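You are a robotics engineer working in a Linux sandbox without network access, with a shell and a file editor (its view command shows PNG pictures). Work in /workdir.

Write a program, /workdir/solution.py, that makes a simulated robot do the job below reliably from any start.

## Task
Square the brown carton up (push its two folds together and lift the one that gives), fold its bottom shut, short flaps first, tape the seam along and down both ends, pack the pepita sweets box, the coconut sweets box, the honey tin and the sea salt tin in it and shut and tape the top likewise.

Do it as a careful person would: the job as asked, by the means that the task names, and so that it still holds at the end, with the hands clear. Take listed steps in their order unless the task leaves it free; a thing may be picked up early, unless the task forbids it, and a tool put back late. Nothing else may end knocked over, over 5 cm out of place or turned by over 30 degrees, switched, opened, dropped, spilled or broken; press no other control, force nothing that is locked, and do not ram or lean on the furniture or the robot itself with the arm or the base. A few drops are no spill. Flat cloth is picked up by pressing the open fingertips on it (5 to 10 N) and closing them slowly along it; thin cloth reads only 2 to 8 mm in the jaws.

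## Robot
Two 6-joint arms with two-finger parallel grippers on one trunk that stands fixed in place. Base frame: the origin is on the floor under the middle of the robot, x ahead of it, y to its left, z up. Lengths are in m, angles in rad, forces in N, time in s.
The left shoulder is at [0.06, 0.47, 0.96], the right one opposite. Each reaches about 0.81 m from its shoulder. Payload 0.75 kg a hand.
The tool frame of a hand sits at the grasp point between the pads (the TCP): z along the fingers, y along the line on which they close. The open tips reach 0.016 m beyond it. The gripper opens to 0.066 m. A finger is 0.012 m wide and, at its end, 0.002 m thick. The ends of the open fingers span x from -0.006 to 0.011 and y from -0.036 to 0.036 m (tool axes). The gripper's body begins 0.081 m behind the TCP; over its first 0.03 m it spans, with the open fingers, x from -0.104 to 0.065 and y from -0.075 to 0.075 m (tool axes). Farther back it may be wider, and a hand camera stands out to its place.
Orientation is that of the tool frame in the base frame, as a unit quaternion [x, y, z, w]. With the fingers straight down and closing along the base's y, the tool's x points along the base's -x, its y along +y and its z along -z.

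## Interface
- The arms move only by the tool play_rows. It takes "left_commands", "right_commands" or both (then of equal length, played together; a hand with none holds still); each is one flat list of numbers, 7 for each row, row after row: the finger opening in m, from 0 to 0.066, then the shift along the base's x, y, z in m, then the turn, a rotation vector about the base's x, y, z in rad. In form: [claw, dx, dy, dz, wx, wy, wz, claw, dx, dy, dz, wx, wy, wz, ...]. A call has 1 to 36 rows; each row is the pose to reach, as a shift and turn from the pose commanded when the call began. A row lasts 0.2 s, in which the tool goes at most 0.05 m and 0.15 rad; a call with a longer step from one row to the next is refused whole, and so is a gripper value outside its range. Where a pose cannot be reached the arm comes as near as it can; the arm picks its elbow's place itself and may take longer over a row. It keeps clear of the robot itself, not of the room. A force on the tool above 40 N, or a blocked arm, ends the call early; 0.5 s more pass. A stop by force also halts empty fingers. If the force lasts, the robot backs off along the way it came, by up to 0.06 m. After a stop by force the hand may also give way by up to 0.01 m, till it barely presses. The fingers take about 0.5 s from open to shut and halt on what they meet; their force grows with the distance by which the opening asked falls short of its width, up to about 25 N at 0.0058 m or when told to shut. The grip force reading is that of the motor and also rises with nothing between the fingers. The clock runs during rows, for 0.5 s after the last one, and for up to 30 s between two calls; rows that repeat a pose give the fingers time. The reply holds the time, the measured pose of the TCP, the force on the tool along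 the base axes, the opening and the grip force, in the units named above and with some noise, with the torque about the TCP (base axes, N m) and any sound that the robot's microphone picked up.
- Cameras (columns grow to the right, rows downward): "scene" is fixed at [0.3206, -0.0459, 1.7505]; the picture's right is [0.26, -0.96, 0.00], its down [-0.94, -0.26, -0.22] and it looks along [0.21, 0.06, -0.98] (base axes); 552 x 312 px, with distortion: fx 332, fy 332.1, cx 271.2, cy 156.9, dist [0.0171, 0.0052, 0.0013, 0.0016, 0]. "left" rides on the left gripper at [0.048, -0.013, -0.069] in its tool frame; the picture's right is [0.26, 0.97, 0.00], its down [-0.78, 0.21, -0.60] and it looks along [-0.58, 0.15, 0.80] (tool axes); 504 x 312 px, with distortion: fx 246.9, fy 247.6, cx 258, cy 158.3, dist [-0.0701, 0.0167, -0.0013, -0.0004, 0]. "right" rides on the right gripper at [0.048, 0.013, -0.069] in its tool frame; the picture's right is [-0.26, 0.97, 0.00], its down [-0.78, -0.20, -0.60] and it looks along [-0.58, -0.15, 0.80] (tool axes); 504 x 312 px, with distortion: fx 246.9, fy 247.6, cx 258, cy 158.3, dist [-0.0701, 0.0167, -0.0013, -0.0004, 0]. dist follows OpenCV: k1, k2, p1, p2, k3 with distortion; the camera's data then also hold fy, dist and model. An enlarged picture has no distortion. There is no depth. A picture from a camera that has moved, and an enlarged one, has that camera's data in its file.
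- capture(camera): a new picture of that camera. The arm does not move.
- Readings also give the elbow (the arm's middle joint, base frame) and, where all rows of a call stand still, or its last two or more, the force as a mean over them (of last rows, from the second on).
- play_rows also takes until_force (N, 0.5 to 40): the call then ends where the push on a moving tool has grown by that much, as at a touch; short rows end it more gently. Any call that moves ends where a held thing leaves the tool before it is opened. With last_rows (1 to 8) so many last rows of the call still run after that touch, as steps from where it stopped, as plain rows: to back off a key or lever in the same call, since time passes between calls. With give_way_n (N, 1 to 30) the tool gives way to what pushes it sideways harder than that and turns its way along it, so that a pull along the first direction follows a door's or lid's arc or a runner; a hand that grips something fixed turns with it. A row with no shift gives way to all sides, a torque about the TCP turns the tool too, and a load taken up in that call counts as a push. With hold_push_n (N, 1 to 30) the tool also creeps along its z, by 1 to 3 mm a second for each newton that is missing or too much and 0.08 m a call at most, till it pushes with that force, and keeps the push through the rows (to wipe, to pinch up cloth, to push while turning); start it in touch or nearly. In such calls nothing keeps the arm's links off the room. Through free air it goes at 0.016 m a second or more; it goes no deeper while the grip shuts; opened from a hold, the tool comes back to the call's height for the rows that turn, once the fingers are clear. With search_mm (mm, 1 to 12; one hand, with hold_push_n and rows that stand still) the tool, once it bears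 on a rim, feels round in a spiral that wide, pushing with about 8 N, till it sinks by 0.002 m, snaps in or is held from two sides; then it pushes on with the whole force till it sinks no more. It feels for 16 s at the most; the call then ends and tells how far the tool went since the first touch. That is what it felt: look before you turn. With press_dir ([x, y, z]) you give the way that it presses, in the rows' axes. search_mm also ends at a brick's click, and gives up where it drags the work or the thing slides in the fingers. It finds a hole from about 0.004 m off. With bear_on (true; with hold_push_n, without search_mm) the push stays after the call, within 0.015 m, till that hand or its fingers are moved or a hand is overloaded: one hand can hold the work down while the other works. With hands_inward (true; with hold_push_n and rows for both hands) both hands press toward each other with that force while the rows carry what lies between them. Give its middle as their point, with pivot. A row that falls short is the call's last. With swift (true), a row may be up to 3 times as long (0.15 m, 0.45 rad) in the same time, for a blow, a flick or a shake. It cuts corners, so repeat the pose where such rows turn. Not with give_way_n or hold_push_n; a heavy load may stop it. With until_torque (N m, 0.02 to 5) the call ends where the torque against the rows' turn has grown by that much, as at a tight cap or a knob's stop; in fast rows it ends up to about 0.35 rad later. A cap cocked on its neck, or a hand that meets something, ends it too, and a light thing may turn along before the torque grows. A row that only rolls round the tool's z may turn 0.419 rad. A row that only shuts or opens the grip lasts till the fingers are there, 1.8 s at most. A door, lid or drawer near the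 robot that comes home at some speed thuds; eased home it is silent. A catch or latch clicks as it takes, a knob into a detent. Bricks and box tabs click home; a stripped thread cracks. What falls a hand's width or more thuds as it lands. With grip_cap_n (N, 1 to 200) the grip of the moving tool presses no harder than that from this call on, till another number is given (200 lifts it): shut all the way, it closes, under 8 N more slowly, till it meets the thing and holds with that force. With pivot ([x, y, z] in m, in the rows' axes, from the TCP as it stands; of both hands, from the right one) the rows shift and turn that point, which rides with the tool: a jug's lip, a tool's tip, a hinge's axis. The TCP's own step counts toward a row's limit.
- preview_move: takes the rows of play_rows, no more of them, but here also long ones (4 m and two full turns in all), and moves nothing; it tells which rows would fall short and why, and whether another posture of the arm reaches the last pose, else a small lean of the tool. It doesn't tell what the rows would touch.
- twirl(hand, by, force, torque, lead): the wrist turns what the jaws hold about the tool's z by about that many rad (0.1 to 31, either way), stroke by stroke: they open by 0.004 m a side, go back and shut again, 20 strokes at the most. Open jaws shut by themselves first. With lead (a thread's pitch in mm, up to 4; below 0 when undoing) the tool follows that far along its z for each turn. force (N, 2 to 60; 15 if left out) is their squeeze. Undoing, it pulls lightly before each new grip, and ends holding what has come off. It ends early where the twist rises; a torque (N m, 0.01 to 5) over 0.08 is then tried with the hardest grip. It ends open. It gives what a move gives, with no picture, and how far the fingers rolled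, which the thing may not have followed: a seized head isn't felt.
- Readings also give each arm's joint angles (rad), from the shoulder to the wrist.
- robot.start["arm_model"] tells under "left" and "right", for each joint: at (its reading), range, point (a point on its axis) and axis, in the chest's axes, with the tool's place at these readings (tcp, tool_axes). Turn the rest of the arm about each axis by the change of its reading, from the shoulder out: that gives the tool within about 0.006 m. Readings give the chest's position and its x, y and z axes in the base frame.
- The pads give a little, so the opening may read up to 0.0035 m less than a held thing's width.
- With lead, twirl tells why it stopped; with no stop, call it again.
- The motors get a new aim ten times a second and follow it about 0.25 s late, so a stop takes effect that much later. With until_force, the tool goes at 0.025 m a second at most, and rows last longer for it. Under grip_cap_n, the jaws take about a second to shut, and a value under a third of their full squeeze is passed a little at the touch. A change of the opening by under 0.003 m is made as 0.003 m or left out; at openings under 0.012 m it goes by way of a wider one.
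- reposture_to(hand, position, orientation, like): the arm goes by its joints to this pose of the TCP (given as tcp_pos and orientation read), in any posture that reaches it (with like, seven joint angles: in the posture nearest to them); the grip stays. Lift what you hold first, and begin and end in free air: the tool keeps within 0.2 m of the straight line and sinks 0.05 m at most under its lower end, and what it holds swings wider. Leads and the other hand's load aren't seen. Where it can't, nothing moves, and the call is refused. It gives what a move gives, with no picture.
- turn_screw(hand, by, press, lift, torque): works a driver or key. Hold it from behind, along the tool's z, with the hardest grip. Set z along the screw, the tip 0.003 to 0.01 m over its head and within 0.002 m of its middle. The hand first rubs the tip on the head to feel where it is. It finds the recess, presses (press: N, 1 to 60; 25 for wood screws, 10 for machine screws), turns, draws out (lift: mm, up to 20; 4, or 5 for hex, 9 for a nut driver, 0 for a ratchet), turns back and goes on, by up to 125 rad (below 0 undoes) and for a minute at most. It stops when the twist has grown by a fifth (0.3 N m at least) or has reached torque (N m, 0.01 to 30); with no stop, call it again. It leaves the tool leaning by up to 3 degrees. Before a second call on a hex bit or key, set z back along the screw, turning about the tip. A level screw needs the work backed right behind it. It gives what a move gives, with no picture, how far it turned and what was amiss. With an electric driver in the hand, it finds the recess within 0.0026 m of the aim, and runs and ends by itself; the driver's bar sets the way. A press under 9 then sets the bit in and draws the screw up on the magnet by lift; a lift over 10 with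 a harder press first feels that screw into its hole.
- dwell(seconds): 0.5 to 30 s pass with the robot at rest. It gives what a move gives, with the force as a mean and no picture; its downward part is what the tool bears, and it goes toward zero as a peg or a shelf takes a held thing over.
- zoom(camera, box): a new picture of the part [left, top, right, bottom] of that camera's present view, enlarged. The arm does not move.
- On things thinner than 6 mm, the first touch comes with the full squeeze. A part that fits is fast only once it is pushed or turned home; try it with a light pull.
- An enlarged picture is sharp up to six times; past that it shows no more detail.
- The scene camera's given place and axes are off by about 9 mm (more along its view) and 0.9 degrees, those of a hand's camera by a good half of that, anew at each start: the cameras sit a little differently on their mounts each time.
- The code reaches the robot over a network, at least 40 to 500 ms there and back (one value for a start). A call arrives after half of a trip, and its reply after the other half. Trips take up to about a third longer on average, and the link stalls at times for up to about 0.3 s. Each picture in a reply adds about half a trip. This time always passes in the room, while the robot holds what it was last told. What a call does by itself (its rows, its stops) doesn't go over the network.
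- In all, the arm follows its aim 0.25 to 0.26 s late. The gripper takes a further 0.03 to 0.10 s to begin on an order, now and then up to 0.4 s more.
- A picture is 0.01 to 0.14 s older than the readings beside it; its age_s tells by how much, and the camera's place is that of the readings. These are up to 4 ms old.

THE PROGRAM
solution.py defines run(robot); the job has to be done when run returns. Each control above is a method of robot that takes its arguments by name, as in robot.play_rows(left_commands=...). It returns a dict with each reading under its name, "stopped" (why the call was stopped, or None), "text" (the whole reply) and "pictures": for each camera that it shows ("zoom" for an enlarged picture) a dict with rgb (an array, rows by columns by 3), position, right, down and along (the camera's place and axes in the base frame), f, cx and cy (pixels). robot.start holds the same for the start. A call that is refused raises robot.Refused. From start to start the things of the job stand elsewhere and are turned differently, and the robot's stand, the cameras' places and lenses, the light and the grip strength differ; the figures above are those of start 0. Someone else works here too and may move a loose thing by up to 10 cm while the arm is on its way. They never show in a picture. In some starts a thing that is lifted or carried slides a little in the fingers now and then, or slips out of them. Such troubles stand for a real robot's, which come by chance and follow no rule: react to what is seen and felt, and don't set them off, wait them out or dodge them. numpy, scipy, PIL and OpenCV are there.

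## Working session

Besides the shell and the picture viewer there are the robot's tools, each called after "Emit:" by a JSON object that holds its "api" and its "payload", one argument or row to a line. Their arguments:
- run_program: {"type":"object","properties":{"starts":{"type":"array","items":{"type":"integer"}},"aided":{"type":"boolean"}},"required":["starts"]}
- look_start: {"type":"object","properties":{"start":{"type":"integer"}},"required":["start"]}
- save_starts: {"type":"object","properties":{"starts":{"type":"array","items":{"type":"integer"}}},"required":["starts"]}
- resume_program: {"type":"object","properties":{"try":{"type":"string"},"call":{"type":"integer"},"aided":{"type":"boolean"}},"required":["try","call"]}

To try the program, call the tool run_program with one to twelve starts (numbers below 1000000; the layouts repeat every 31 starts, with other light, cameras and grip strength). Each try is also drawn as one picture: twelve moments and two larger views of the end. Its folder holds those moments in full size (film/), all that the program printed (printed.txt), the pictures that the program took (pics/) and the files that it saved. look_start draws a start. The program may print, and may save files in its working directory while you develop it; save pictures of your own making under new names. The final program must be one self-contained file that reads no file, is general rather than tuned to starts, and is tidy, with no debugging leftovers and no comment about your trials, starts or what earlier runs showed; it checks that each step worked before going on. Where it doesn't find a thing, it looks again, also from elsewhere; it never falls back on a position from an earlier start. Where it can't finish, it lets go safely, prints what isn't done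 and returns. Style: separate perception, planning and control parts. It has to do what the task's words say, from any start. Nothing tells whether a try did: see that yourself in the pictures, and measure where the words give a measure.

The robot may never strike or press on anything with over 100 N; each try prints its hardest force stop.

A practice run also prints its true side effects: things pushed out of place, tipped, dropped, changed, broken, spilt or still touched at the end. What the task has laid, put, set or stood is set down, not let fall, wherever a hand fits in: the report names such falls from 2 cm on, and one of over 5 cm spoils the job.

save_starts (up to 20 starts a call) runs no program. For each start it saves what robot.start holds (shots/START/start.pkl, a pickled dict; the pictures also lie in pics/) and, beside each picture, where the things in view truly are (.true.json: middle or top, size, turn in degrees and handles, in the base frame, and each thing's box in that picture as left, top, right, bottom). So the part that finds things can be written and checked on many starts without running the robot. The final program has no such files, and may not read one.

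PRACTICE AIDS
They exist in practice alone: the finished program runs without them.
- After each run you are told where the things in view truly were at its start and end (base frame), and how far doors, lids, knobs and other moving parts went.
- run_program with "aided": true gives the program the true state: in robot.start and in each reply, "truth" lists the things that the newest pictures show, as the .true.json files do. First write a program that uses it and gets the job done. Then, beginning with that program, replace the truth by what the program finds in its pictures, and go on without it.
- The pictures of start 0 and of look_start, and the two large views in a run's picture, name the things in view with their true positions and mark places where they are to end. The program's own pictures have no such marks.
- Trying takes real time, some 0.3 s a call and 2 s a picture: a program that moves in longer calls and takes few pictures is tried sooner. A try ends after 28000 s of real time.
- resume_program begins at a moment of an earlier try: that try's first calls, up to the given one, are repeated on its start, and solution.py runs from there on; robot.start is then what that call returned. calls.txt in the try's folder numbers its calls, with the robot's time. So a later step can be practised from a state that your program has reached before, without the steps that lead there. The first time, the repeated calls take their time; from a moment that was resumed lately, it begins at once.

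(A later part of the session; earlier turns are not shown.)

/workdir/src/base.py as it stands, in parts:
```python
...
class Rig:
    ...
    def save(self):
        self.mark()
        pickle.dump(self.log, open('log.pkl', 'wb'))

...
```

Emit:
{"api": "run_program", "payload": {
  "starts": [28,29,30,35],
  "aided": false
}}

```text
start 28: the program ran to its end; ended at 1537 s after 935 calls; force stops 0; side effects: none; picture: runs/099_start28/film.png
truly, at the start (base frame, m): brown carton middle [0.339, -0.173, 0.732], turned -83.0 degrees; pepita sweets box middle [0.485, 0.267, 0.753], turned -65.0 degrees; brown carton inside top [0.295, -0.179, 0.803], turned -83.0 degrees; coconut sweets box middle [0.451, 0.129, 0.758], turned -57.0 degrees; honey tin middle [0.401, 0.221, 0.759], turned -61.0 degrees; sea salt tin middle [0.536, 0.175, 0.759], turned -61.0 degrees; brown carton left wall middle [0.335, -0.143, 0.738], turned to 2.0 degrees (shut 90.0, open 0.0); brown carton left bottom flap middle [0.254, -0.154, 0.738], turned to 0.0 degrees (shut 90.0, open 0.0); brown carton left top flap middle [0.417, -0.133, 0.738], turned to 0.0 degrees (shut 90.0, open 0.0); parts board middle [0.467, 0.2, 0.734], turned -61.0 degrees; brown carton front bottom flap middle [0.254, -0.184, 0.732], turned to 0.0 degrees (shut 90.0, open 0.0); brown carton front top flap middle [0.425, -0.162, 0.732], turned to 0.0 degrees (shut 90.0, open 0.0); brown carton back wall middle [0.357, -0.312, 0.741], turned to 178.0 degrees (shut 90.0, open 0.0); brown carton back bottom flap middle [0.271, -0.323, 0.741], turned to 0.0 degrees (shut 90.0, open 0.0); brown carton back top flap middle [0.443, -0.301, 0.741], turned to 0.0 degrees (shut 90.0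, open 0.0)
truly, at the end (base frame, m): brown carton middle [0.495, -0.034, 0.782], turned -11.0 degrees; red tape gun middle [0.438, -0.545, 0.759], turned 1.0 degrees; brown carton back top flap middle [0.481, -0.141, 0.833], turned to 90.2 degrees (shut 90.0, open 0.0)
truly, parts that move: brown carton left wall turns from 90 (shut) to 0 (open) degrees: 2 at the start, 2 to 135 on the way, 87.3 at the end; brown carton left bottom flap turns from 90 (shut) to 0 (open) degrees: 0 at the start, -0.2 to 99.7 on the way, 89.7 at the end; brown carton left top flap turns from 90 (shut) to 0 (open) degrees: 0 at the start, 0 to 149.8 on the way, 90.1 at the end; brown carton front bottom flap turns from 90 (shut) to 0 (open) degrees: 0 at the start, -1.8 to 90.6 on the way, 90 at the end; brown carton front top flap turns from 90 (shut) to 0 (open) degrees: 0 at the start, -0.1 to 90.3 on the way, 89.7 at the end; brown carton back wall turns from 90 (shut) to 0 (open) degrees: 178 at the start, 45 to 178 on the way, 92.7 at the end; brown carton back bottom flap turns from 90 (shut) to 0 (open) degrees: 0 at the start, -0.2 to 90.4 on the way, 90 at the end; brown carton back top flap turns from 90 (shut) to 0 (open) degrees: 0 at the start, -3.1 to 90.4 on the way, 90.2 at the end
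Done: find the things
Done: make room
Done: square the carton up
Done: stand it up
Done: shut and tape its bottom
Done: turn it over
Done: move it to be packed
Done: pack the honey tin
Done: pack the sea salt tin
Done: pack the coconut sweets box
Done: pack the pepita sweets box
Done: shut and tape its top
Done: put the tape gun back
The carton is packed and taped shut.

start 29: the program ran to its end; ended at 1460 s after 978 calls; force stops 0; side effects: none; picture: runs/099_start29/film.png
truly, at the start (base frame, m): brown carton middle [0.444, -0.097, 0.732], turned -71.0 degrees; pepita sweets box middle [0.56, 0.149, 0.753], turned 130.0 degrees; brown carton inside top [0.401, -0.111, 0.803], turned -71.0 degrees; coconut sweets box middle [0.557, 0.291, 0.758], turned 138.0 degrees; honey tin middle [0.63, 0.215, 0.759], turned 134.0 degrees; sea salt tin middle [0.488, 0.224, 0.759], turned 134.0 degrees; brown carton left bottom flap middle [0.356, -0.095, 0.738], turned to 0.0 degrees (shut 90.0, open 0.0); brown carton front bottom flap middle [0.362, -0.125, 0.732], turned to 0.0 degrees (shut 90.0, open 0.0); brown carton left wall middle [0.434, -0.068, 0.738], turned to 2.0 degrees (shut 90.0, open 0.0); brown carton back bottom flap middle [0.407, -0.257, 0.741], turned to 0.0 degrees (shut 90.0, open 0.0); brown carton left top flap middle [0.512, -0.042, 0.738], turned to 0.0 degrees (shut 90.0, open 0.0); brown carton back wall middle [0.489, -0.229, 0.741], turned to 178.0 degrees (shut 90.0, open 0.0); brown carton front top flap middle [0.525, -0.069, 0.732], turned to 0.0 degrees (shut 90.0, open 0.0); parts board middle [0.56, 0.218, 0.734], turned 134.0 degrees; brown carton back top flap middle [0.571, -0.201, 0.741],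 turned to 0.0 degrees (shut 90.0, open 0.0)
truly, at the end (base frame, m): brown carton middle [0.492, -0.032, 0.782], turned -9.0 degrees; red tape gun middle [0.513, -0.512, 0.759], turned -4.0 degrees; brown carton back top flap middle [0.482, -0.139, 0.833], turned to 90.3 degrees (shut 90.0, open 0.0)
truly, parts that move: brown carton left bottom flap turns from 90 (shut) to 0 (open) degrees: 0 at the start, -0.3 to 94.8 on the way, 89.7 at the end; brown carton front bottom flap turns from 90 (shut) to 0 (open) degrees: 0 at the start, 0 to 90.3 on the way, 90 at the end; brown carton left wall turns from 90 (shut) to 0 (open) degrees: 2 at the start, 2 to 135 on the way, 87.3 at the end; brown carton back bottom flap turns from 90 (shut) to 0 (open) degrees: 0 at the start, 0 to 90.4 on the way, 90 at the end; brown carton left top flap turns from 90 (shut) to 0 (open) degrees: 0 at the start, 0 to 145.9 on the way, 90 at the end; brown carton back wall turns from 90 (shut) to 0 (open) degrees: 178 at the start, 45 to 178 on the way, 92.7 at the end; brown carton front top flap turns from 90 (shut) to 0 (open) degrees: 0 at the start, -0.5 to 90.3 on the way, 90.3 at the end; brown carton back top flap turns from 90 (shut) to 0 (open) degrees: 0 at the start, -3.2 to 90.3 on the way, 90.3 at the end
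Done: find the things
Done: make room
Done: square the carton up
Done: stand it up
Done: shut and tape its bottom
Done: turn it over
Done: move it to be packed
Done: pack the honey tin
Done: pack the sea salt tin
Done: pack the coconut sweets box
Done: pack the pepita sweets box
Done: shut and tape its top
Done: put the tape gun back
The carton is packed and taped shut.

start 30: the program ran to its end; ended at 1635 s after 1201 calls; force stops 0; side effects: none; picture: runs/099_start30/film.png
truly, at the start (base frame, m): brown carton middle [0.439, -0.136, 0.732], turned -77.0 degrees; pepita sweets box middle [0.567, 0.129, 0.753], turned 149.0 degrees; brown carton inside top [0.396, -0.146, 0.803], turned -77.0 degrees; coconut sweets box middle [0.517, 0.262, 0.758], turned 157.0 degrees; honey tin middle [0.611, 0.215, 0.759], turned 153.0 degrees; sea salt tin middle [0.474, 0.176, 0.759], turned 153.0 degrees; brown carton left bottom flap middle [0.352, -0.125, 0.738], turned to 0.0 degrees (shut 90.0, open 0.0); brown carton front bottom flap middle [0.355, -0.155, 0.732], turned to 0.0 degrees (shut 90.0, open 0.0); brown carton left wall middle [0.432, -0.106, 0.738], turned to 2.0 degrees (shut 90.0, open 0.0); brown carton left top flap middle [0.513, -0.087, 0.738], turned to 0.0 degrees (shut 90.0, open 0.0); brown carton back bottom flap middle [0.387, -0.291, 0.741], turned to 0.0 degrees (shut 90.0, open 0.0); brown carton front top flap middle [0.523, -0.116, 0.732], turned to 0.0 degrees (shut 90.0, open 0.0); brown carton back wall middle [0.471, -0.272, 0.741], turned to 178.0 degrees (shut 90.0, open 0.0); brown carton back top flap middle [0.555, -0.252, 0.741], turned to 0.0 degrees (shut 90.0, open 0.0)
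truly, at the end (base frame, m): brown carton middle [0.495, -0.024, 0.782], turned -7.0 degrees; red tape gun middle [0.492, -0.54, 0.759], turned -2.0 degrees; brown carton back top flap middle [0.488, -0.132, 0.833], turned to 90.2 degrees (shut 90.0, open 0.0)
truly, parts that move: brown carton left bottom flap turns from 90 (shut) to 0 (open) degrees: 0 at the start, -0.2 to 96.8 on the way, 89.7 at the end; brown carton front bottom flap turns from 90 (shut) to 0 (open) degrees: 0 at the start, -1.5 to 90.4 on the way, 90 at the end; brown carton left wall turns from 90 (shut) to 0 (open) degrees: 2 at the start, 2 to 135 on the way, 87.3 at the end; brown carton left top flap turns from 90 (shut) to 0 (open) degrees: 0 at the start, 0 to 147.1 on the way, 89.9 at the end; brown carton back bottom flap turns from 90 (shut) to 0 (open) degrees: 0 at the start, -0.3 to 90.4 on the way, 90 at the end; brown carton front top flap turns from 90 (shut) to 0 (open) degrees: 0 at the start, -1.8 to 90.3 on the way, 90.2 at the end; brown carton back wall turns from 90 (shut) to 0 (open) degrees: 178 at the start, 45 to 178 on the way, 92.7 at the end; brown carton back top flap turns from 90 (shut) to 0 (open) degrees: 0 at the start, -3.4 to 90.3 on the way, 90.2 at the end
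Done: find the things
Done: make room
Done: square the carton up
Done: stand it up
Setback: the strip of tape is not whole
Done: shut and tape its bottom
Done: turn it over
Done: move it to be packed
Setback: stopped in row 7 (right hand): the held thing left the tool; the commanded pose is now the measured one
Done: pack the honey tin
Done: pack the sea salt tin
Setback: stopped in row 8 (right hand): the held thing left the tool; the commanded pose is now the measured one
Done: pack the coconut sweets box
Done: pack the pepita sweets box
Done: shut and tape its top
Done: put the tape gun back
The carton is packed and taped shut.

start 35: the program ran to its end; ended at 1324 s after 964 calls; force stops 0; side effects: none; picture: runs/099_start35/film.png
truly, at the start (base frame, m): brown carton middle [0.328, -0.237, 0.732], turned -68.0 degrees; pepita sweets box middle [0.47, 0.039, 0.753], turned -172.0 degrees; brown carton inside top [0.286, -0.253, 0.803], turned -68.0 degrees; coconut sweets box middle [0.347, 0.111, 0.758], turned -164.0 degrees; honey tin middle [0.45, 0.133, 0.759], turned -168.0 degrees; sea salt tin middle [0.368, 0.017, 0.759], turned -168.0 degrees; parts board middle [0.411, 0.076, 0.734], turned -168.0 degrees; brown carton left wall middle [0.316, -0.209, 0.738], turned to 2.0 degrees (shut 90.0, open 0.0); brown carton left bottom flap middle [0.24, -0.239, 0.738], turned to 0.0 degrees (shut 90.0, open 0.0); brown carton front bottom flap middle [0.247, -0.269, 0.732], turned to 0.0 degrees (shut 90.0, open 0.0); brown carton left top flap middle [0.393, -0.178, 0.738], turned to 0.0 degrees (shut 90.0, open 0.0); brown carton back wall middle [0.379, -0.367, 0.741], turned to 178.0 degrees (shut 90.0, open 0.0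); brown carton front top flap middle [0.408, -0.205, 0.732], turned to 0.0 degrees (shut 90.0, open 0.0); brown carton back bottom flap middle [0.299, -0.399, 0.741], turned to 0.0 degrees (shut 90.0, open 0.0); brown carton back top flap middle [0.459, -0.335, 0.741], turned to 0.0 degrees (shut 90.0, open 0.0); carton leaflet middle [0.709, -0.206, 0.863], turned -94.0 degrees
truly, at the end (base frame, m): brown carton middle [0.449, -0.047, 0.782], turned 2.0 degrees; red tape gun middle [0.34, -0.627, 0.759], turned 1.0 degrees; brown carton back top flap middle [0.459, -0.155, 0.833], turned to 90.2 degrees (shut 90.0, open 0.0); brown carton left top flap middle [0.388, -0.119, 0.829], turned to 89.9 degrees (shut 90.0, open 0.0); brown carton back wall middle [0.46, -0.191, 0.782], turned to 92.8 degrees (shut 90.0, open 0.0)
truly, parts that move: brown carton left wall turns from 90 (shut) to 0 (open) degrees: 2 at the start, 2 to 135 on the way, 87.2 at the end; brown carton left bottom flap turns from 90 (shut) to 0 (open) degrees: 0 at the start, 0 to 95.7 on the way, 89.7 at the end; brown carton front bottom flap turns from 90 (shut) to 0 (open) degrees: 0 at the start, -0.3 to 90.3 on the way, 90 at the end; brown carton left top flap turns from 90 (shut) to 0 (open) degrees: 0 at the start, 0 to 146.3 on the way, 89.9 at the end; brown carton back wall turns from 90 (shut) to 0 (open) degrees: 178 at the start, 45 to 178 on the way, 92.8 at the end; brown carton front top flap turns from 90 (shut) to 0 (open) degrees: 0 at the start, -0.2 to 90.3 on the way, 89.6 at the end; brown carton back bottom flap turns from 90 (shut) to 0 (open) degrees: 0 at the start, -1.4 to 90.4 on the way, 90 at the end; brown carton back top flap turns from 90 (shut)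 to 0 (open) degrees: 0 at the start, -2.4 to 90.3 on the way, 90.2 at the end
Done: find the things
Done: make room
Done: square the carton up
Done: stand it up
Done: shut and tape its bottom
Done: turn it over
Done: move it to be packed
Done: pack the honey tin
Done: pack the sea salt tin
Done: pack the coconut sweets box
Done: pack the pepita sweets box
Done: shut and tape its top
Done: put the tape gun back
The carton is packed and taped shut.
```

View /workdir/runs/099_start30/film.png

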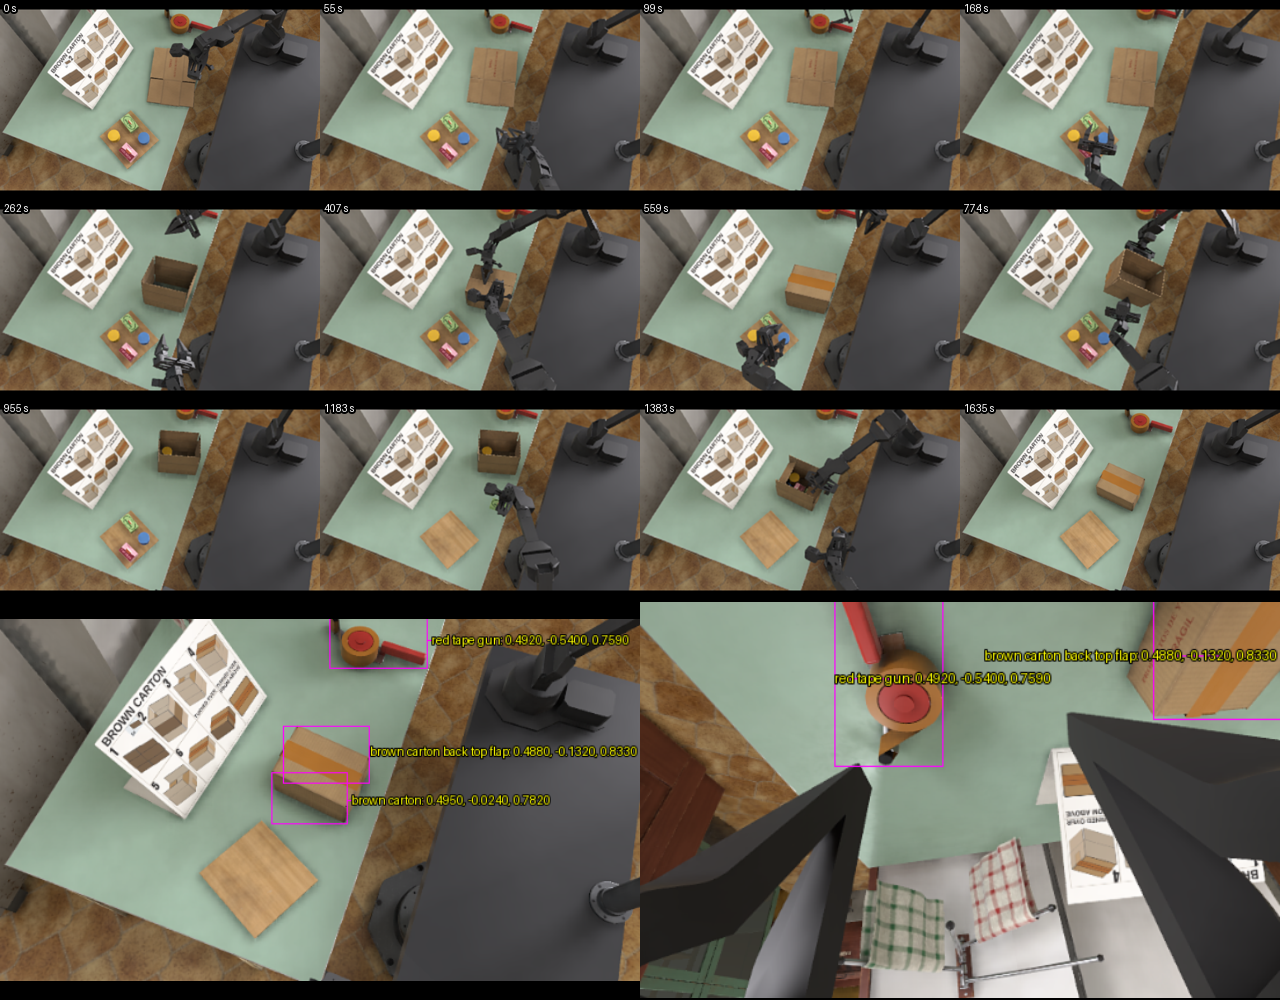

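View /workdir/runs/099_start28/film.png

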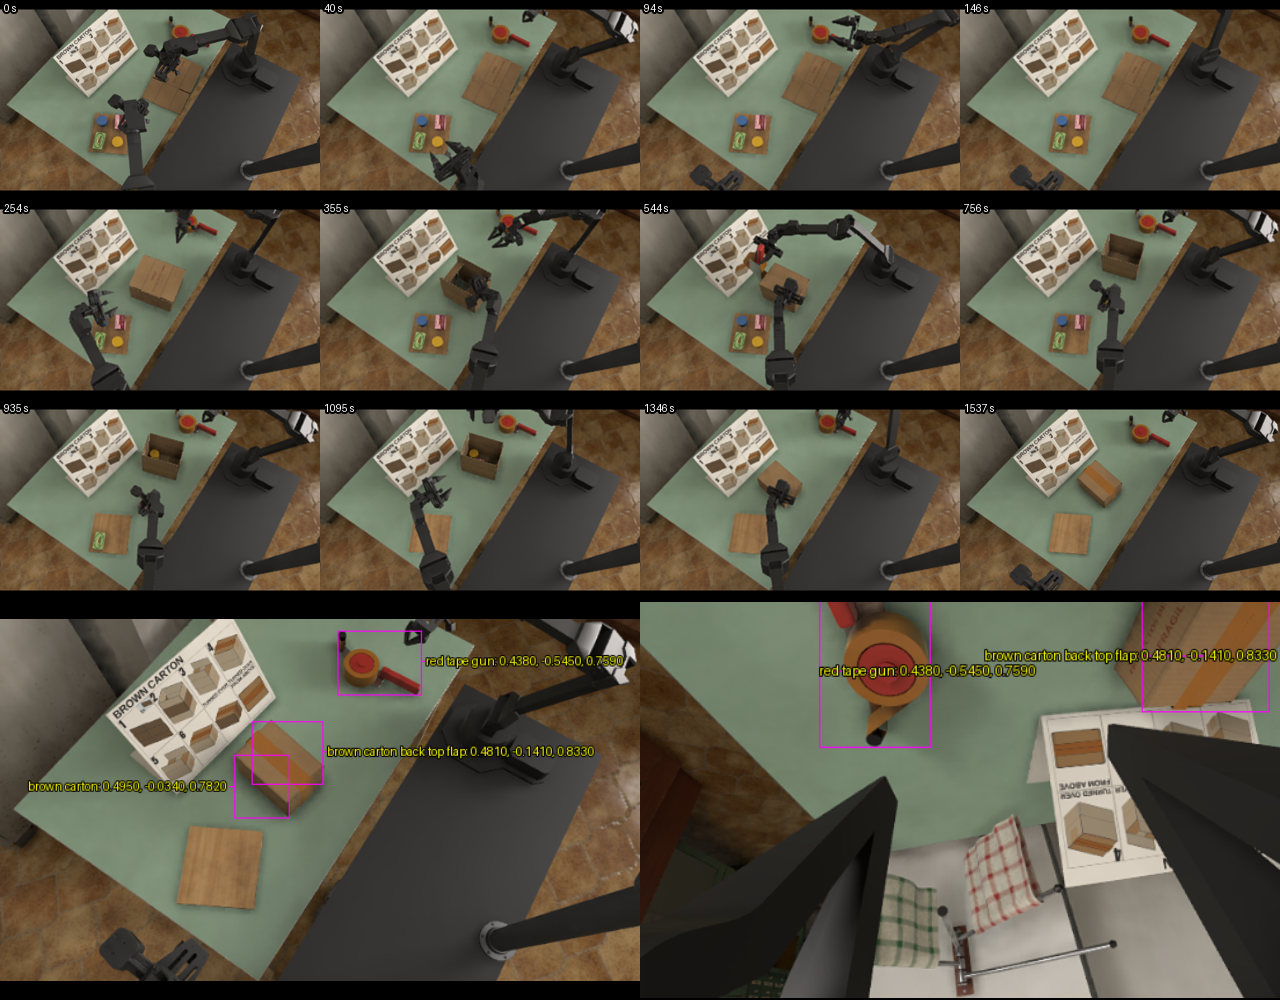

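```bash
cd /workdir; ls runs/099_start30/film; ls runs/099_start30/pics | tail -5; ls runs/099_start30/pics | wc -l
```

```text
00_0s.png
01_55s.png
02_99s.png
03_168s.png
04_262s.png
05_407s.png
06_559s.png
07_774s.png
08_955s.png
09_1183s.png
10_1383s.png
11_1635s.png
980_zoom.png
986_zoom.json
986_zoom.png
997_left.json
997_left.png
532
```

```bash
cd /workdir && python3 -c "
from PIL import Image
ims=[Image.open(f'runs/{r}/film.png').crop((0,400,1280,1000)).resize((960,450)) for r in ('099_start29','099_start35','096_start26','096_start27')]
o=Image.new('RGB',(1920,900))
for i,m in enumerate(ims): o.paste(m,(960*(i%2),450*(i//2)))
o.save('/tmp/four.png')"
```

```text
(no output)
```

View /tmp/four.png

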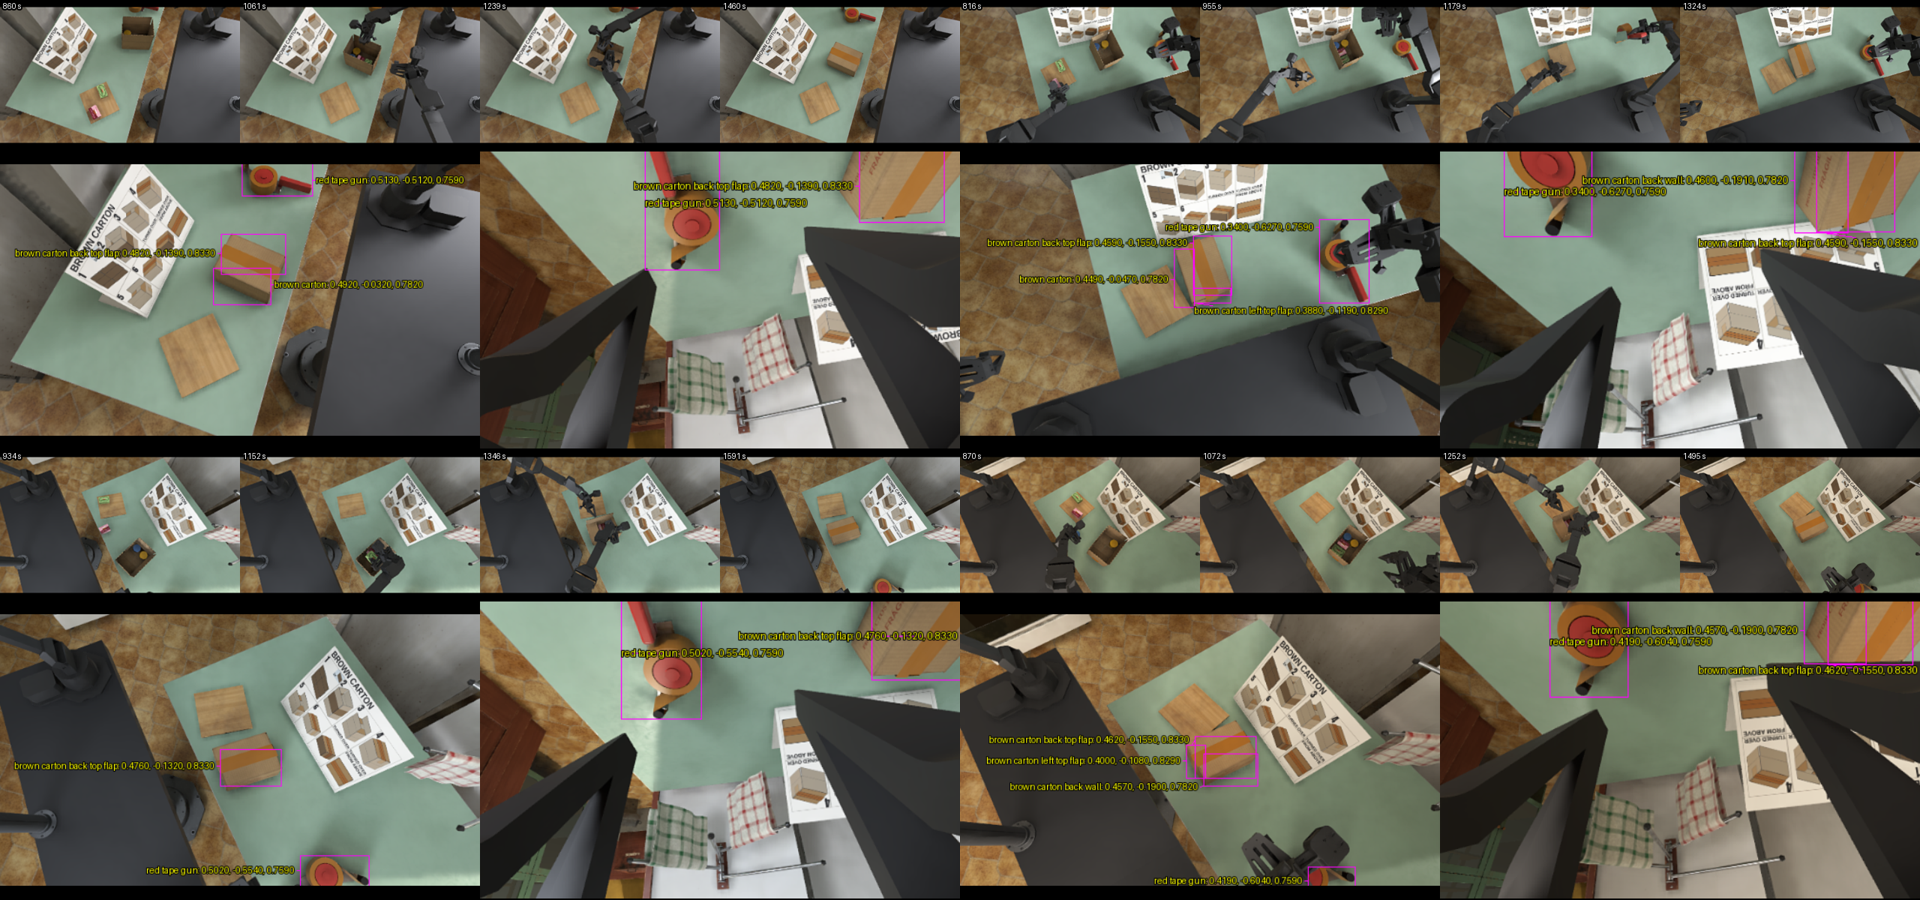

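Emit:
{"api": "run_program", "payload": {
  "starts": [41,45,53,55],
  "aided": false
}}

```text
start 41: the program ran to its end; ended at 1407 s after 993 calls; force stops 0; side effects: none; picture: runs/100_start41/film.png
truly, at the start (base frame, m): brown carton middle [0.468, -0.113, 0.732], turned -84.0 degrees; pepita sweets box middle [0.472, 0.192, 0.753], turned 86.0 degrees; brown carton inside top [0.424, -0.118, 0.803], turned -84.0 degrees; coconut sweets box middle [0.569, 0.297, 0.758], turned 94.0 degrees; honey tin middle [0.568, 0.192, 0.759], turned 90.0 degrees; sea salt tin middle [0.473, 0.297, 0.759], turned 90.0 degrees; brown carton left bottom flap middle [0.383, -0.092, 0.738], turned to 0.0 degrees (shut 90.0, open 0.0); brown carton front bottom flap middle [0.383, -0.123, 0.732], turned to 0.0 degrees (shut 90.0, open 0.0); brown carton left wall middle [0.465, -0.083, 0.738], turned to 2.0 degrees (shut 90.0, open 0.0); brown carton back bottom flap middle [0.398, -0.262, 0.741], turned to 0.0 degrees (shut 90.0, open 0.0); parts board middle [0.52, 0.242, 0.734], turned 90.0 degrees; brown carton left top flap middle [0.547, -0.074, 0.738], turned to 0.0 degrees (shut 90.0, open 0.0); brown carton back wall middle [0.484, -0.252, 0.741], turned to 178.0 degrees (shut 90.0, open 0.0); brown carton front top flap middle [0.554, -0.104, 0.732], turned to 0.0 degrees (shut 90.0, open 0.0); brown carton back top flap middle [0.57, -0.243, 0.741], turned to 0.0 degrees (shut 90.0, open 0.0)
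truly, at the end (base frame, m): brown carton middle [0.491, -0.031, 0.782], turned -10.0 degrees; brown carton back top flap middle [0.477, -0.138, 0.833], turned to 90.2 degrees (shut 90.0, open 0.0)
truly, parts that move: brown carton left bottom flap turns from 90 (shut) to 0 (open) degrees: 0 at the start, -0.2 to 97.3 on the way, 89.7 at the end; brown carton front bottom flap turns from 90 (shut) to 0 (open) degrees: 0 at the start, -3 to 90.3 on the way, 90 at the end; brown carton left wall turns from 90 (shut) to 0 (open) degrees: 2 at the start, 2 to 135 on the way, 87.7 at the end; brown carton back bottom flap turns from 90 (shut) to 0 (open) degrees: 0 at the start, -0.1 to 90.4 on the way, 90 at the end; brown carton left top flap turns from 90 (shut) to 0 (open) degrees: 0 at the start, 0 to 147.7 on the way, 89.9 at the end; brown carton back wall turns from 90 (shut) to 0 (open) degrees: 178 at the start, 45 to 178 on the way, 92.3 at the end; brown carton front top flap turns from 90 (shut) to 0 (open) degrees: 0 at the start, -0.1 to 90.3 on the way, 89.6 at the end; brown carton back top flap turns from 90 (shut) to 0 (open) degrees: 0 at the start, -3.9 to 90.3 on the way, 90.2 at the end
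Done: find the things
Done: make room
Done: square the carton up
Done: stand it up
Done: shut and tape its bottom
Done: turn it over
Done: move it to be packed
Done: pack the honey tin
Done: pack the sea salt tin
Done: pack the coconut sweets box
Done: pack the pepita sweets box
Done: shut and tape its top
Done: put the tape gun back
The carton is packed and taped shut.

start 45: the program ran to its end; ended at 1288 s after 786 calls; force stops 0; side effects: none; picture: runs/100_start45/film.png
truly, at the start (base frame, m): brown carton middle [0.496, -0.16, 0.732], turned -74.0 degrees; pepita sweets box middle [0.507, 0.2, 0.753], turned 28.0 degrees; brown carton inside top [0.453, -0.172, 0.803], turned -74.0 degrees; coconut sweets box middle [0.647, 0.173, 0.758], turned 36.0 degrees; honey tin middle [0.557, 0.118, 0.759], turned 32.0 degrees; sea salt tin middle [0.596, 0.255, 0.759], turned 32.0 degrees; brown carton left bottom flap middle [0.408, -0.154, 0.738], turned to 0.0 degrees (shut 90.0, open 0.0); brown carton front bottom flap middle [0.413, -0.184, 0.732], turned to 0.0 degrees (shut 90.0, open 0.0); brown carton left wall middle [0.487, -0.131, 0.738], turned to 2.0 degrees (shut 90.0, open 0.0); brown carton back bottom flap middle [0.452, -0.318, 0.741], turned to 0.0 degrees (shut 90.0, open 0.0); parts board middle [0.575, 0.185, 0.734], turned 32.0 degrees; brown carton left top flap middle [0.566, -0.108, 0.738], turned to 0.0 degrees (shut 90.0, open 0.0); brown carton front top flap middle [0.579, -0.136, 0.732], turned to 0.0 degrees (shut 90.0, open 0.0); brown carton back wall middle [0.535, -0.294, 0.741], turned to 178.0 degrees (shut 90.0, open 0.0); brown carton back top flap middle [0.618, -0.27, 0.741], turned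 to 0.0 degrees (shut 90.0, open 0.0)
truly, at the end (base frame, m): brown carton middle [0.472, -0.223, 0.784], turned 15.0 degrees; pepita sweets box middle [0.507, 0.2, 0.753], turned 28.0 degrees; brown carton inside top [0.491, -0.292, 0.739], turned 15.0 degrees; coconut sweets box middle [0.647, 0.173, 0.758], turned 36.0 degrees; honey tin middle [0.563, -0.308, 0.759], turned -43.0 degrees; sea salt tin middle [0.546, -0.244, 0.759], turned 88.0 degrees; brown carton left top flap middle [0.397, -0.32, 0.866], turned to 0.0 degrees (shut 90.0, open 0.0); brown carton back top flap middle [0.517, -0.361, 0.869], turned to -0.1 degrees (shut 90.0, open 0.0); brown carton front top flap middle [0.473, -0.224, 0.87], turned to 0.1 degrees (shut 90.0, open 0.0); brown carton left wall middle [0.396, -0.319, 0.783], turned to 87.2 degrees (shut 90.0, open 0.0); brown carton back wall middle [0.517, -0.36, 0.782], turned to 92.8 degrees (shut 90.0, open 0.0); brown carton right top flap middle [0.593, -0.265, 0.866], turned to -0.0 degrees (shut 90.0, open 0.0); brown carton left bottom flap middle [0.43, -0.307, 0.736], turned to 89.8 degrees (shut 90.0, open 0.0); brown carton back bottom flap middle [0.507, -0.325, 0.732], turned to 90.1 degrees (shut 90.0, open 0.0)
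truly, parts that move: brown carton left bottom flap turns from 90 (shut) to 0 (open) degrees: 0 at the start, 0 to 98.3 on the way, 89.8 at the end; brown carton front bottom flap turns from 90 (shut) to 0 (open) degrees: 0 at the start, -1.5 to 90.3 on the way, 89.4 at the end; brown carton left wall turns from 90 (shut) to 0 (open) degrees: 2 at the start, 2 to 135 on the way, 87.2 at the end; brown carton back bottom flap turns from 90 (shut) to 0 (open) degrees: 0 at the start, -0.2 to 90.4 on the way, 90.1 at the end; brown carton left top flap turns from 90 (shut) to 0 (open) degrees: 0 at the start, 0 to 0 on the way, 0 at the end; brown carton front top flap turns from 90 (shut) to 0 (open) degrees: 0 at the start, 0 to 3.6 on the way, 0.1 at the end; brown carton back wall turns from 90 (shut) to 0 (open) degrees: 178 at the start, 45 to 178 on the way, 92.8 at the end; brown carton back top flap turns from 90 (shut) to 0 (open) degrees: 0 at the start, -1.1 to 4.7 on the way, -0.1 at the end
Done: find the things
Done: make room
Done: square the carton up
Done: stand it up
Setback: the right hand has missed the tape gun
Done: shut and tape its bottom
Done: turn it over
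Done: move it to be packed
Done: pack the honey tin
Done: pack the sea salt tin
Setback: no room or reach to hand the coconut sweets box over
Setback: no room or reach to hand the coconut sweets box over
Setback: no room or reach to hand the coconut sweets box over
Setback: no room or reach to hand the coconut sweets box over
Setback: no room or reach to hand the coconut sweets box over
Not done: pack the coconut sweets box; pack the pepita sweets box; shut and tape its top; put the tape gun back

start 53: the program ran to its end; ended at 1559 s after 1171 calls; force stops 0; side effects: none; picture: runs/100_start53/film.png
truly, at the start (base frame, m): brown carton middle [0.411, -0.177, 0.732], turned -98.0 degrees; pepita sweets box middle [0.572, 0.102, 0.753], turned -167.0 degrees; brown carton inside top [0.367, -0.171, 0.803], turned -98.0 degrees; coconut sweets box middle [0.444, 0.163, 0.758], turned -159.0 degrees; honey tin middle [0.545, 0.194, 0.759], turned -163.0 degrees; sea salt tin middle [0.472, 0.072, 0.759], turned -163.0 degrees; brown carton left bottom flap middle [0.334, -0.135, 0.738], turned to 0.0 degrees (shut 90.0, open 0.0); brown carton front bottom flap middle [0.326, -0.164, 0.732], turned to 0.0 degrees (shut 90.0, open 0.0); parts board middle [0.511, 0.133, 0.734], turned -163.0 degrees; brown carton left wall middle [0.416, -0.147, 0.738], turned to 2.0 degrees (shut 90.0, open 0.0); brown carton back bottom flap middle [0.305, -0.303, 0.741], turned to 0.0 degrees (shut 90.0, open 0.0); brown carton left top flap middle [0.497, -0.159, 0.738], turned to 0.0 degrees (shut 90.0, open 0.0); brown carton back wall middle [0.391, -0.316, 0.741], turned to 178.0 degrees (shut 90.0, open 0.0); brown carton front top flap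 middle [0.497, -0.19, 0.732], turned to 0.0 degrees (shut 90.0, open 0.0); brown carton back top flap middle [0.476, -0.328, 0.741], turned to 0.0 degrees (shut 90.0, open 0.0)
truly, at the end (base frame, m): brown carton middle [0.494, -0.032, 0.782], turned -10.0 degrees; red tape gun middle [0.503, -0.563, 0.759], turned 0.0 degrees; brown carton back top flap middle [0.481, -0.139, 0.833], turned to 90.3 degrees (shut 90.0, open 0.0)
truly, parts that move: brown carton left bottom flap turns from 90 (shut) to 0 (open) degrees: 0 at the start, -0.2 to 99.5 on the way, 89.7 at the end; brown carton front bottom flap turns from 90 (shut) to 0 (open) degrees: 0 at the start, -1.5 to 90.5 on the way, 90 at the end; brown carton left wall turns from 90 (shut) to 0 (open) degrees: 2 at the start, 2 to 135 on the way, 87.2 at the end; brown carton back bottom flap turns from 90 (shut) to 0 (open) degrees: 0 at the start, -1 to 90.4 on the way, 90 at the end; brown carton left top flap turns from 90 (shut) to 0 (open) degrees: 0 at the start, 0 to 149 on the way, 89.9 at the end; brown carton back wall turns from 90 (shut) to 0 (open) degrees: 178 at the start, 45 to 178 on the way, 92.8 at the end; brown carton front top flap turns from 90 (shut) to 0 (open) degrees: 0 at the start, 0 to 90.3 on the way, 89.3 at the end; brown carton back top flap turns from 90 (shut) to 0 (open) degrees: 0 at the start, -4.8 to 90.4 on the way, 90.3 at the end
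Done: find the things
Done: make room
Done: square the carton up
Done: stand it up
Done: shut and tape its bottom
Done: turn it over
Done: move it to be packed
Done: pack the honey tin
Done: pack the sea salt tin
Done: pack the coconut sweets box
Done: pack the pepita sweets box
Setback: the tape gun has slid in the fingers
Setback: the strip of tape is not whole
Setback: the tape gun has slid in the fingers
Setback: the strip of tape is not whole
Done: shut and tape its top
Done: put the tape gun back
The carton is packed and taped shut.

start 55: the program ran to its end; ended at 966 s after 728 calls; force stops 0; side effects: none; picture: runs/100_start55/film.png
truly, at the start (base frame, m): brown carton middle [0.421, -0.15, 0.732], turned -84.0 degrees; pepita sweets box middle [0.365, 0.051, 0.753], turned 89.0 degrees; brown carton inside top [0.377, -0.155, 0.803], turned -84.0 degrees; coconut sweets box middle [0.455, 0.16, 0.758], turned 97.0 degrees; honey tin middle [0.46, 0.055, 0.759], turned 93.0 degrees; sea salt tin middle [0.359, 0.155, 0.759], turned 93.0 degrees; parts board middle [0.41, 0.103, 0.734], turned 93.0 degrees; brown carton back wall middle [0.436, -0.289, 0.741], turned to 178.0 degrees (shut 90.0, open 0.0); brown carton back bottom flap middle [0.351, -0.299, 0.741], turned to 0.0 degrees (shut 90.0, open 0.0); brown carton front bottom flap middle [0.335, -0.16, 0.732], turned to 0.0 degrees (shut 90.0, open 0.0); brown carton left wall middle [0.417, -0.121, 0.738], turned to 2.0 degrees (shut 90.0, open 0.0); brown carton left bottom flap middle [0.336, -0.13, 0.738], turned to 0.0 degrees (shut 90.0, open 0.0); brown carton back top flap middle [0.522, -0.28, 0.741], turned to 0.0 degrees (shut 90.0, open 0.0);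 brown carton left top flap middle [0.499, -0.111, 0.738], turned to 0.0 degrees (shut 90.0, open 0.0); brown carton front top flap middle [0.507, -0.141, 0.732], turned to 0.0 degrees (shut 90.0, open 0.0); red tape gun middle [0.479, -0.54, 0.759], turned 0.0 degrees
truly, at the end (base frame, m): brown carton middle [0.276, -0.045, 0.851], turned -171.0 degrees; pepita sweets box middle [0.365, 0.051, 0.753], turned 89.0 degrees; brown carton inside top [0.287, -0.116, 0.896], turned -171.0 degrees; coconut sweets box middle [0.455, 0.16, 0.758], turned 97.0 degrees; honey tin middle [0.46, 0.055, 0.759], turned 93.0 degrees; sea salt tin middle [0.359, 0.155, 0.759], turned 93.0 degrees; brown carton back bottom flap middle [0.286, -0.153, 0.902], turned to 90.3 degrees (shut 90.0, open 0.0); brown carton back wall middle [0.292, -0.188, 0.851], turned to 92.7 degrees (shut 90.0, open 0.0); brown carton right bottom flap middle [0.219, -0.129, 0.898], turned to 90.0 degrees (shut 90.0, open 0.0); brown carton left bottom flap middle [0.349, -0.105, 0.898], turned to 90.0 degrees (shut 90.0, open 0.0); brown carton front bottom flap middle [0.281, -0.08, 0.903], turned to 89.0 degrees (shut 90.0, open 0.0); brown carton right wall middle [0.183, -0.133, 0.851], turned to 87.3 degrees (shut 90.0, open 0.0); brown carton left wall middle [0.385, -0.101, 0.851], turned to 87.3 degrees (shut 90.0, open 0.0)
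truly, parts that move: brown carton back wall turns from 90 (shut) to 0 (open) degrees: 178 at the start, 45 to 178 on the way, 92.7 at the end; brown carton back bottom flap turns from 90 (shut) to 0 (open) degrees: 0 at the start, -1.4 to 90.4 on the way, 90.3 at the end; brown carton front bottom flap turns from 90 (shut) to 0 (open) degrees: 0 at the start, 0 to 90.3 on the way, 89 at the end; brown carton left wall turns from 90 (shut) to 0 (open) degrees: 2 at the start, 2 to 135 on the way, 87.3 at the end; brown carton left bottom flap turns from 90 (shut) to 0 (open) degrees: 0 at the start, 0 to 96.8 on the way, 90 at the end; brown carton back top flap turns from 90 (shut) to 0 (open) degrees: 0 at the start, -0.6 to 4.2 on the way, 0.3 at the end; brown carton left top flap turns from 90 (shut) to 0 (open) degrees: 0 at the start, 0 to 0 on the way, 0 at the end; brown carton front top flap turns from 90 (shut) to 0 (open) degrees: 0 at the start, -1.5 to 3.2 on the way, 0.6 at the end
Done: find the things
Done: make room
Setback: no room or reach to square the carton up
Done: square the carton up
Done: stand it up
Setback: the strip of tape is not whole
Setback: the tape gun has caught on something
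Setback: the strip of tape is not whole
Setback: the carton is not as it should be
Setback: the carton is not as it should be
Setback: the carton is not as it should be
Not done: shut and tape its bottom; turn it over; move it to be packed; pack the honey tin; pack the sea salt tin; pack the coconut sweets box; pack the pepita sweets box; shut and tape its top; put the tape gun back
```

```bash
cd /workdir; diff -rq part backup/part_099; wc -l runs/100_start55/calls.txt; grep -n -i "stop\|refus" runs/100_start55/calls.txt | head; sed -n 1,3p runs/100_start55/calls.txt | cut -c1-200; ls runs/100_start55/film
```

```text
728 runs/100_start55/calls.txt
1 2.8 s play_rows
2 3.6 s reposture_to
3 5.8 s play_rows
00_0s.png
01_39s.png
02_68s.png
03_109s.png
04_165s.png
05_232s.png
06_305s.png
07_419s.png
08_575s.png
09_757s.png
10_841s.png
11_966s.png
```

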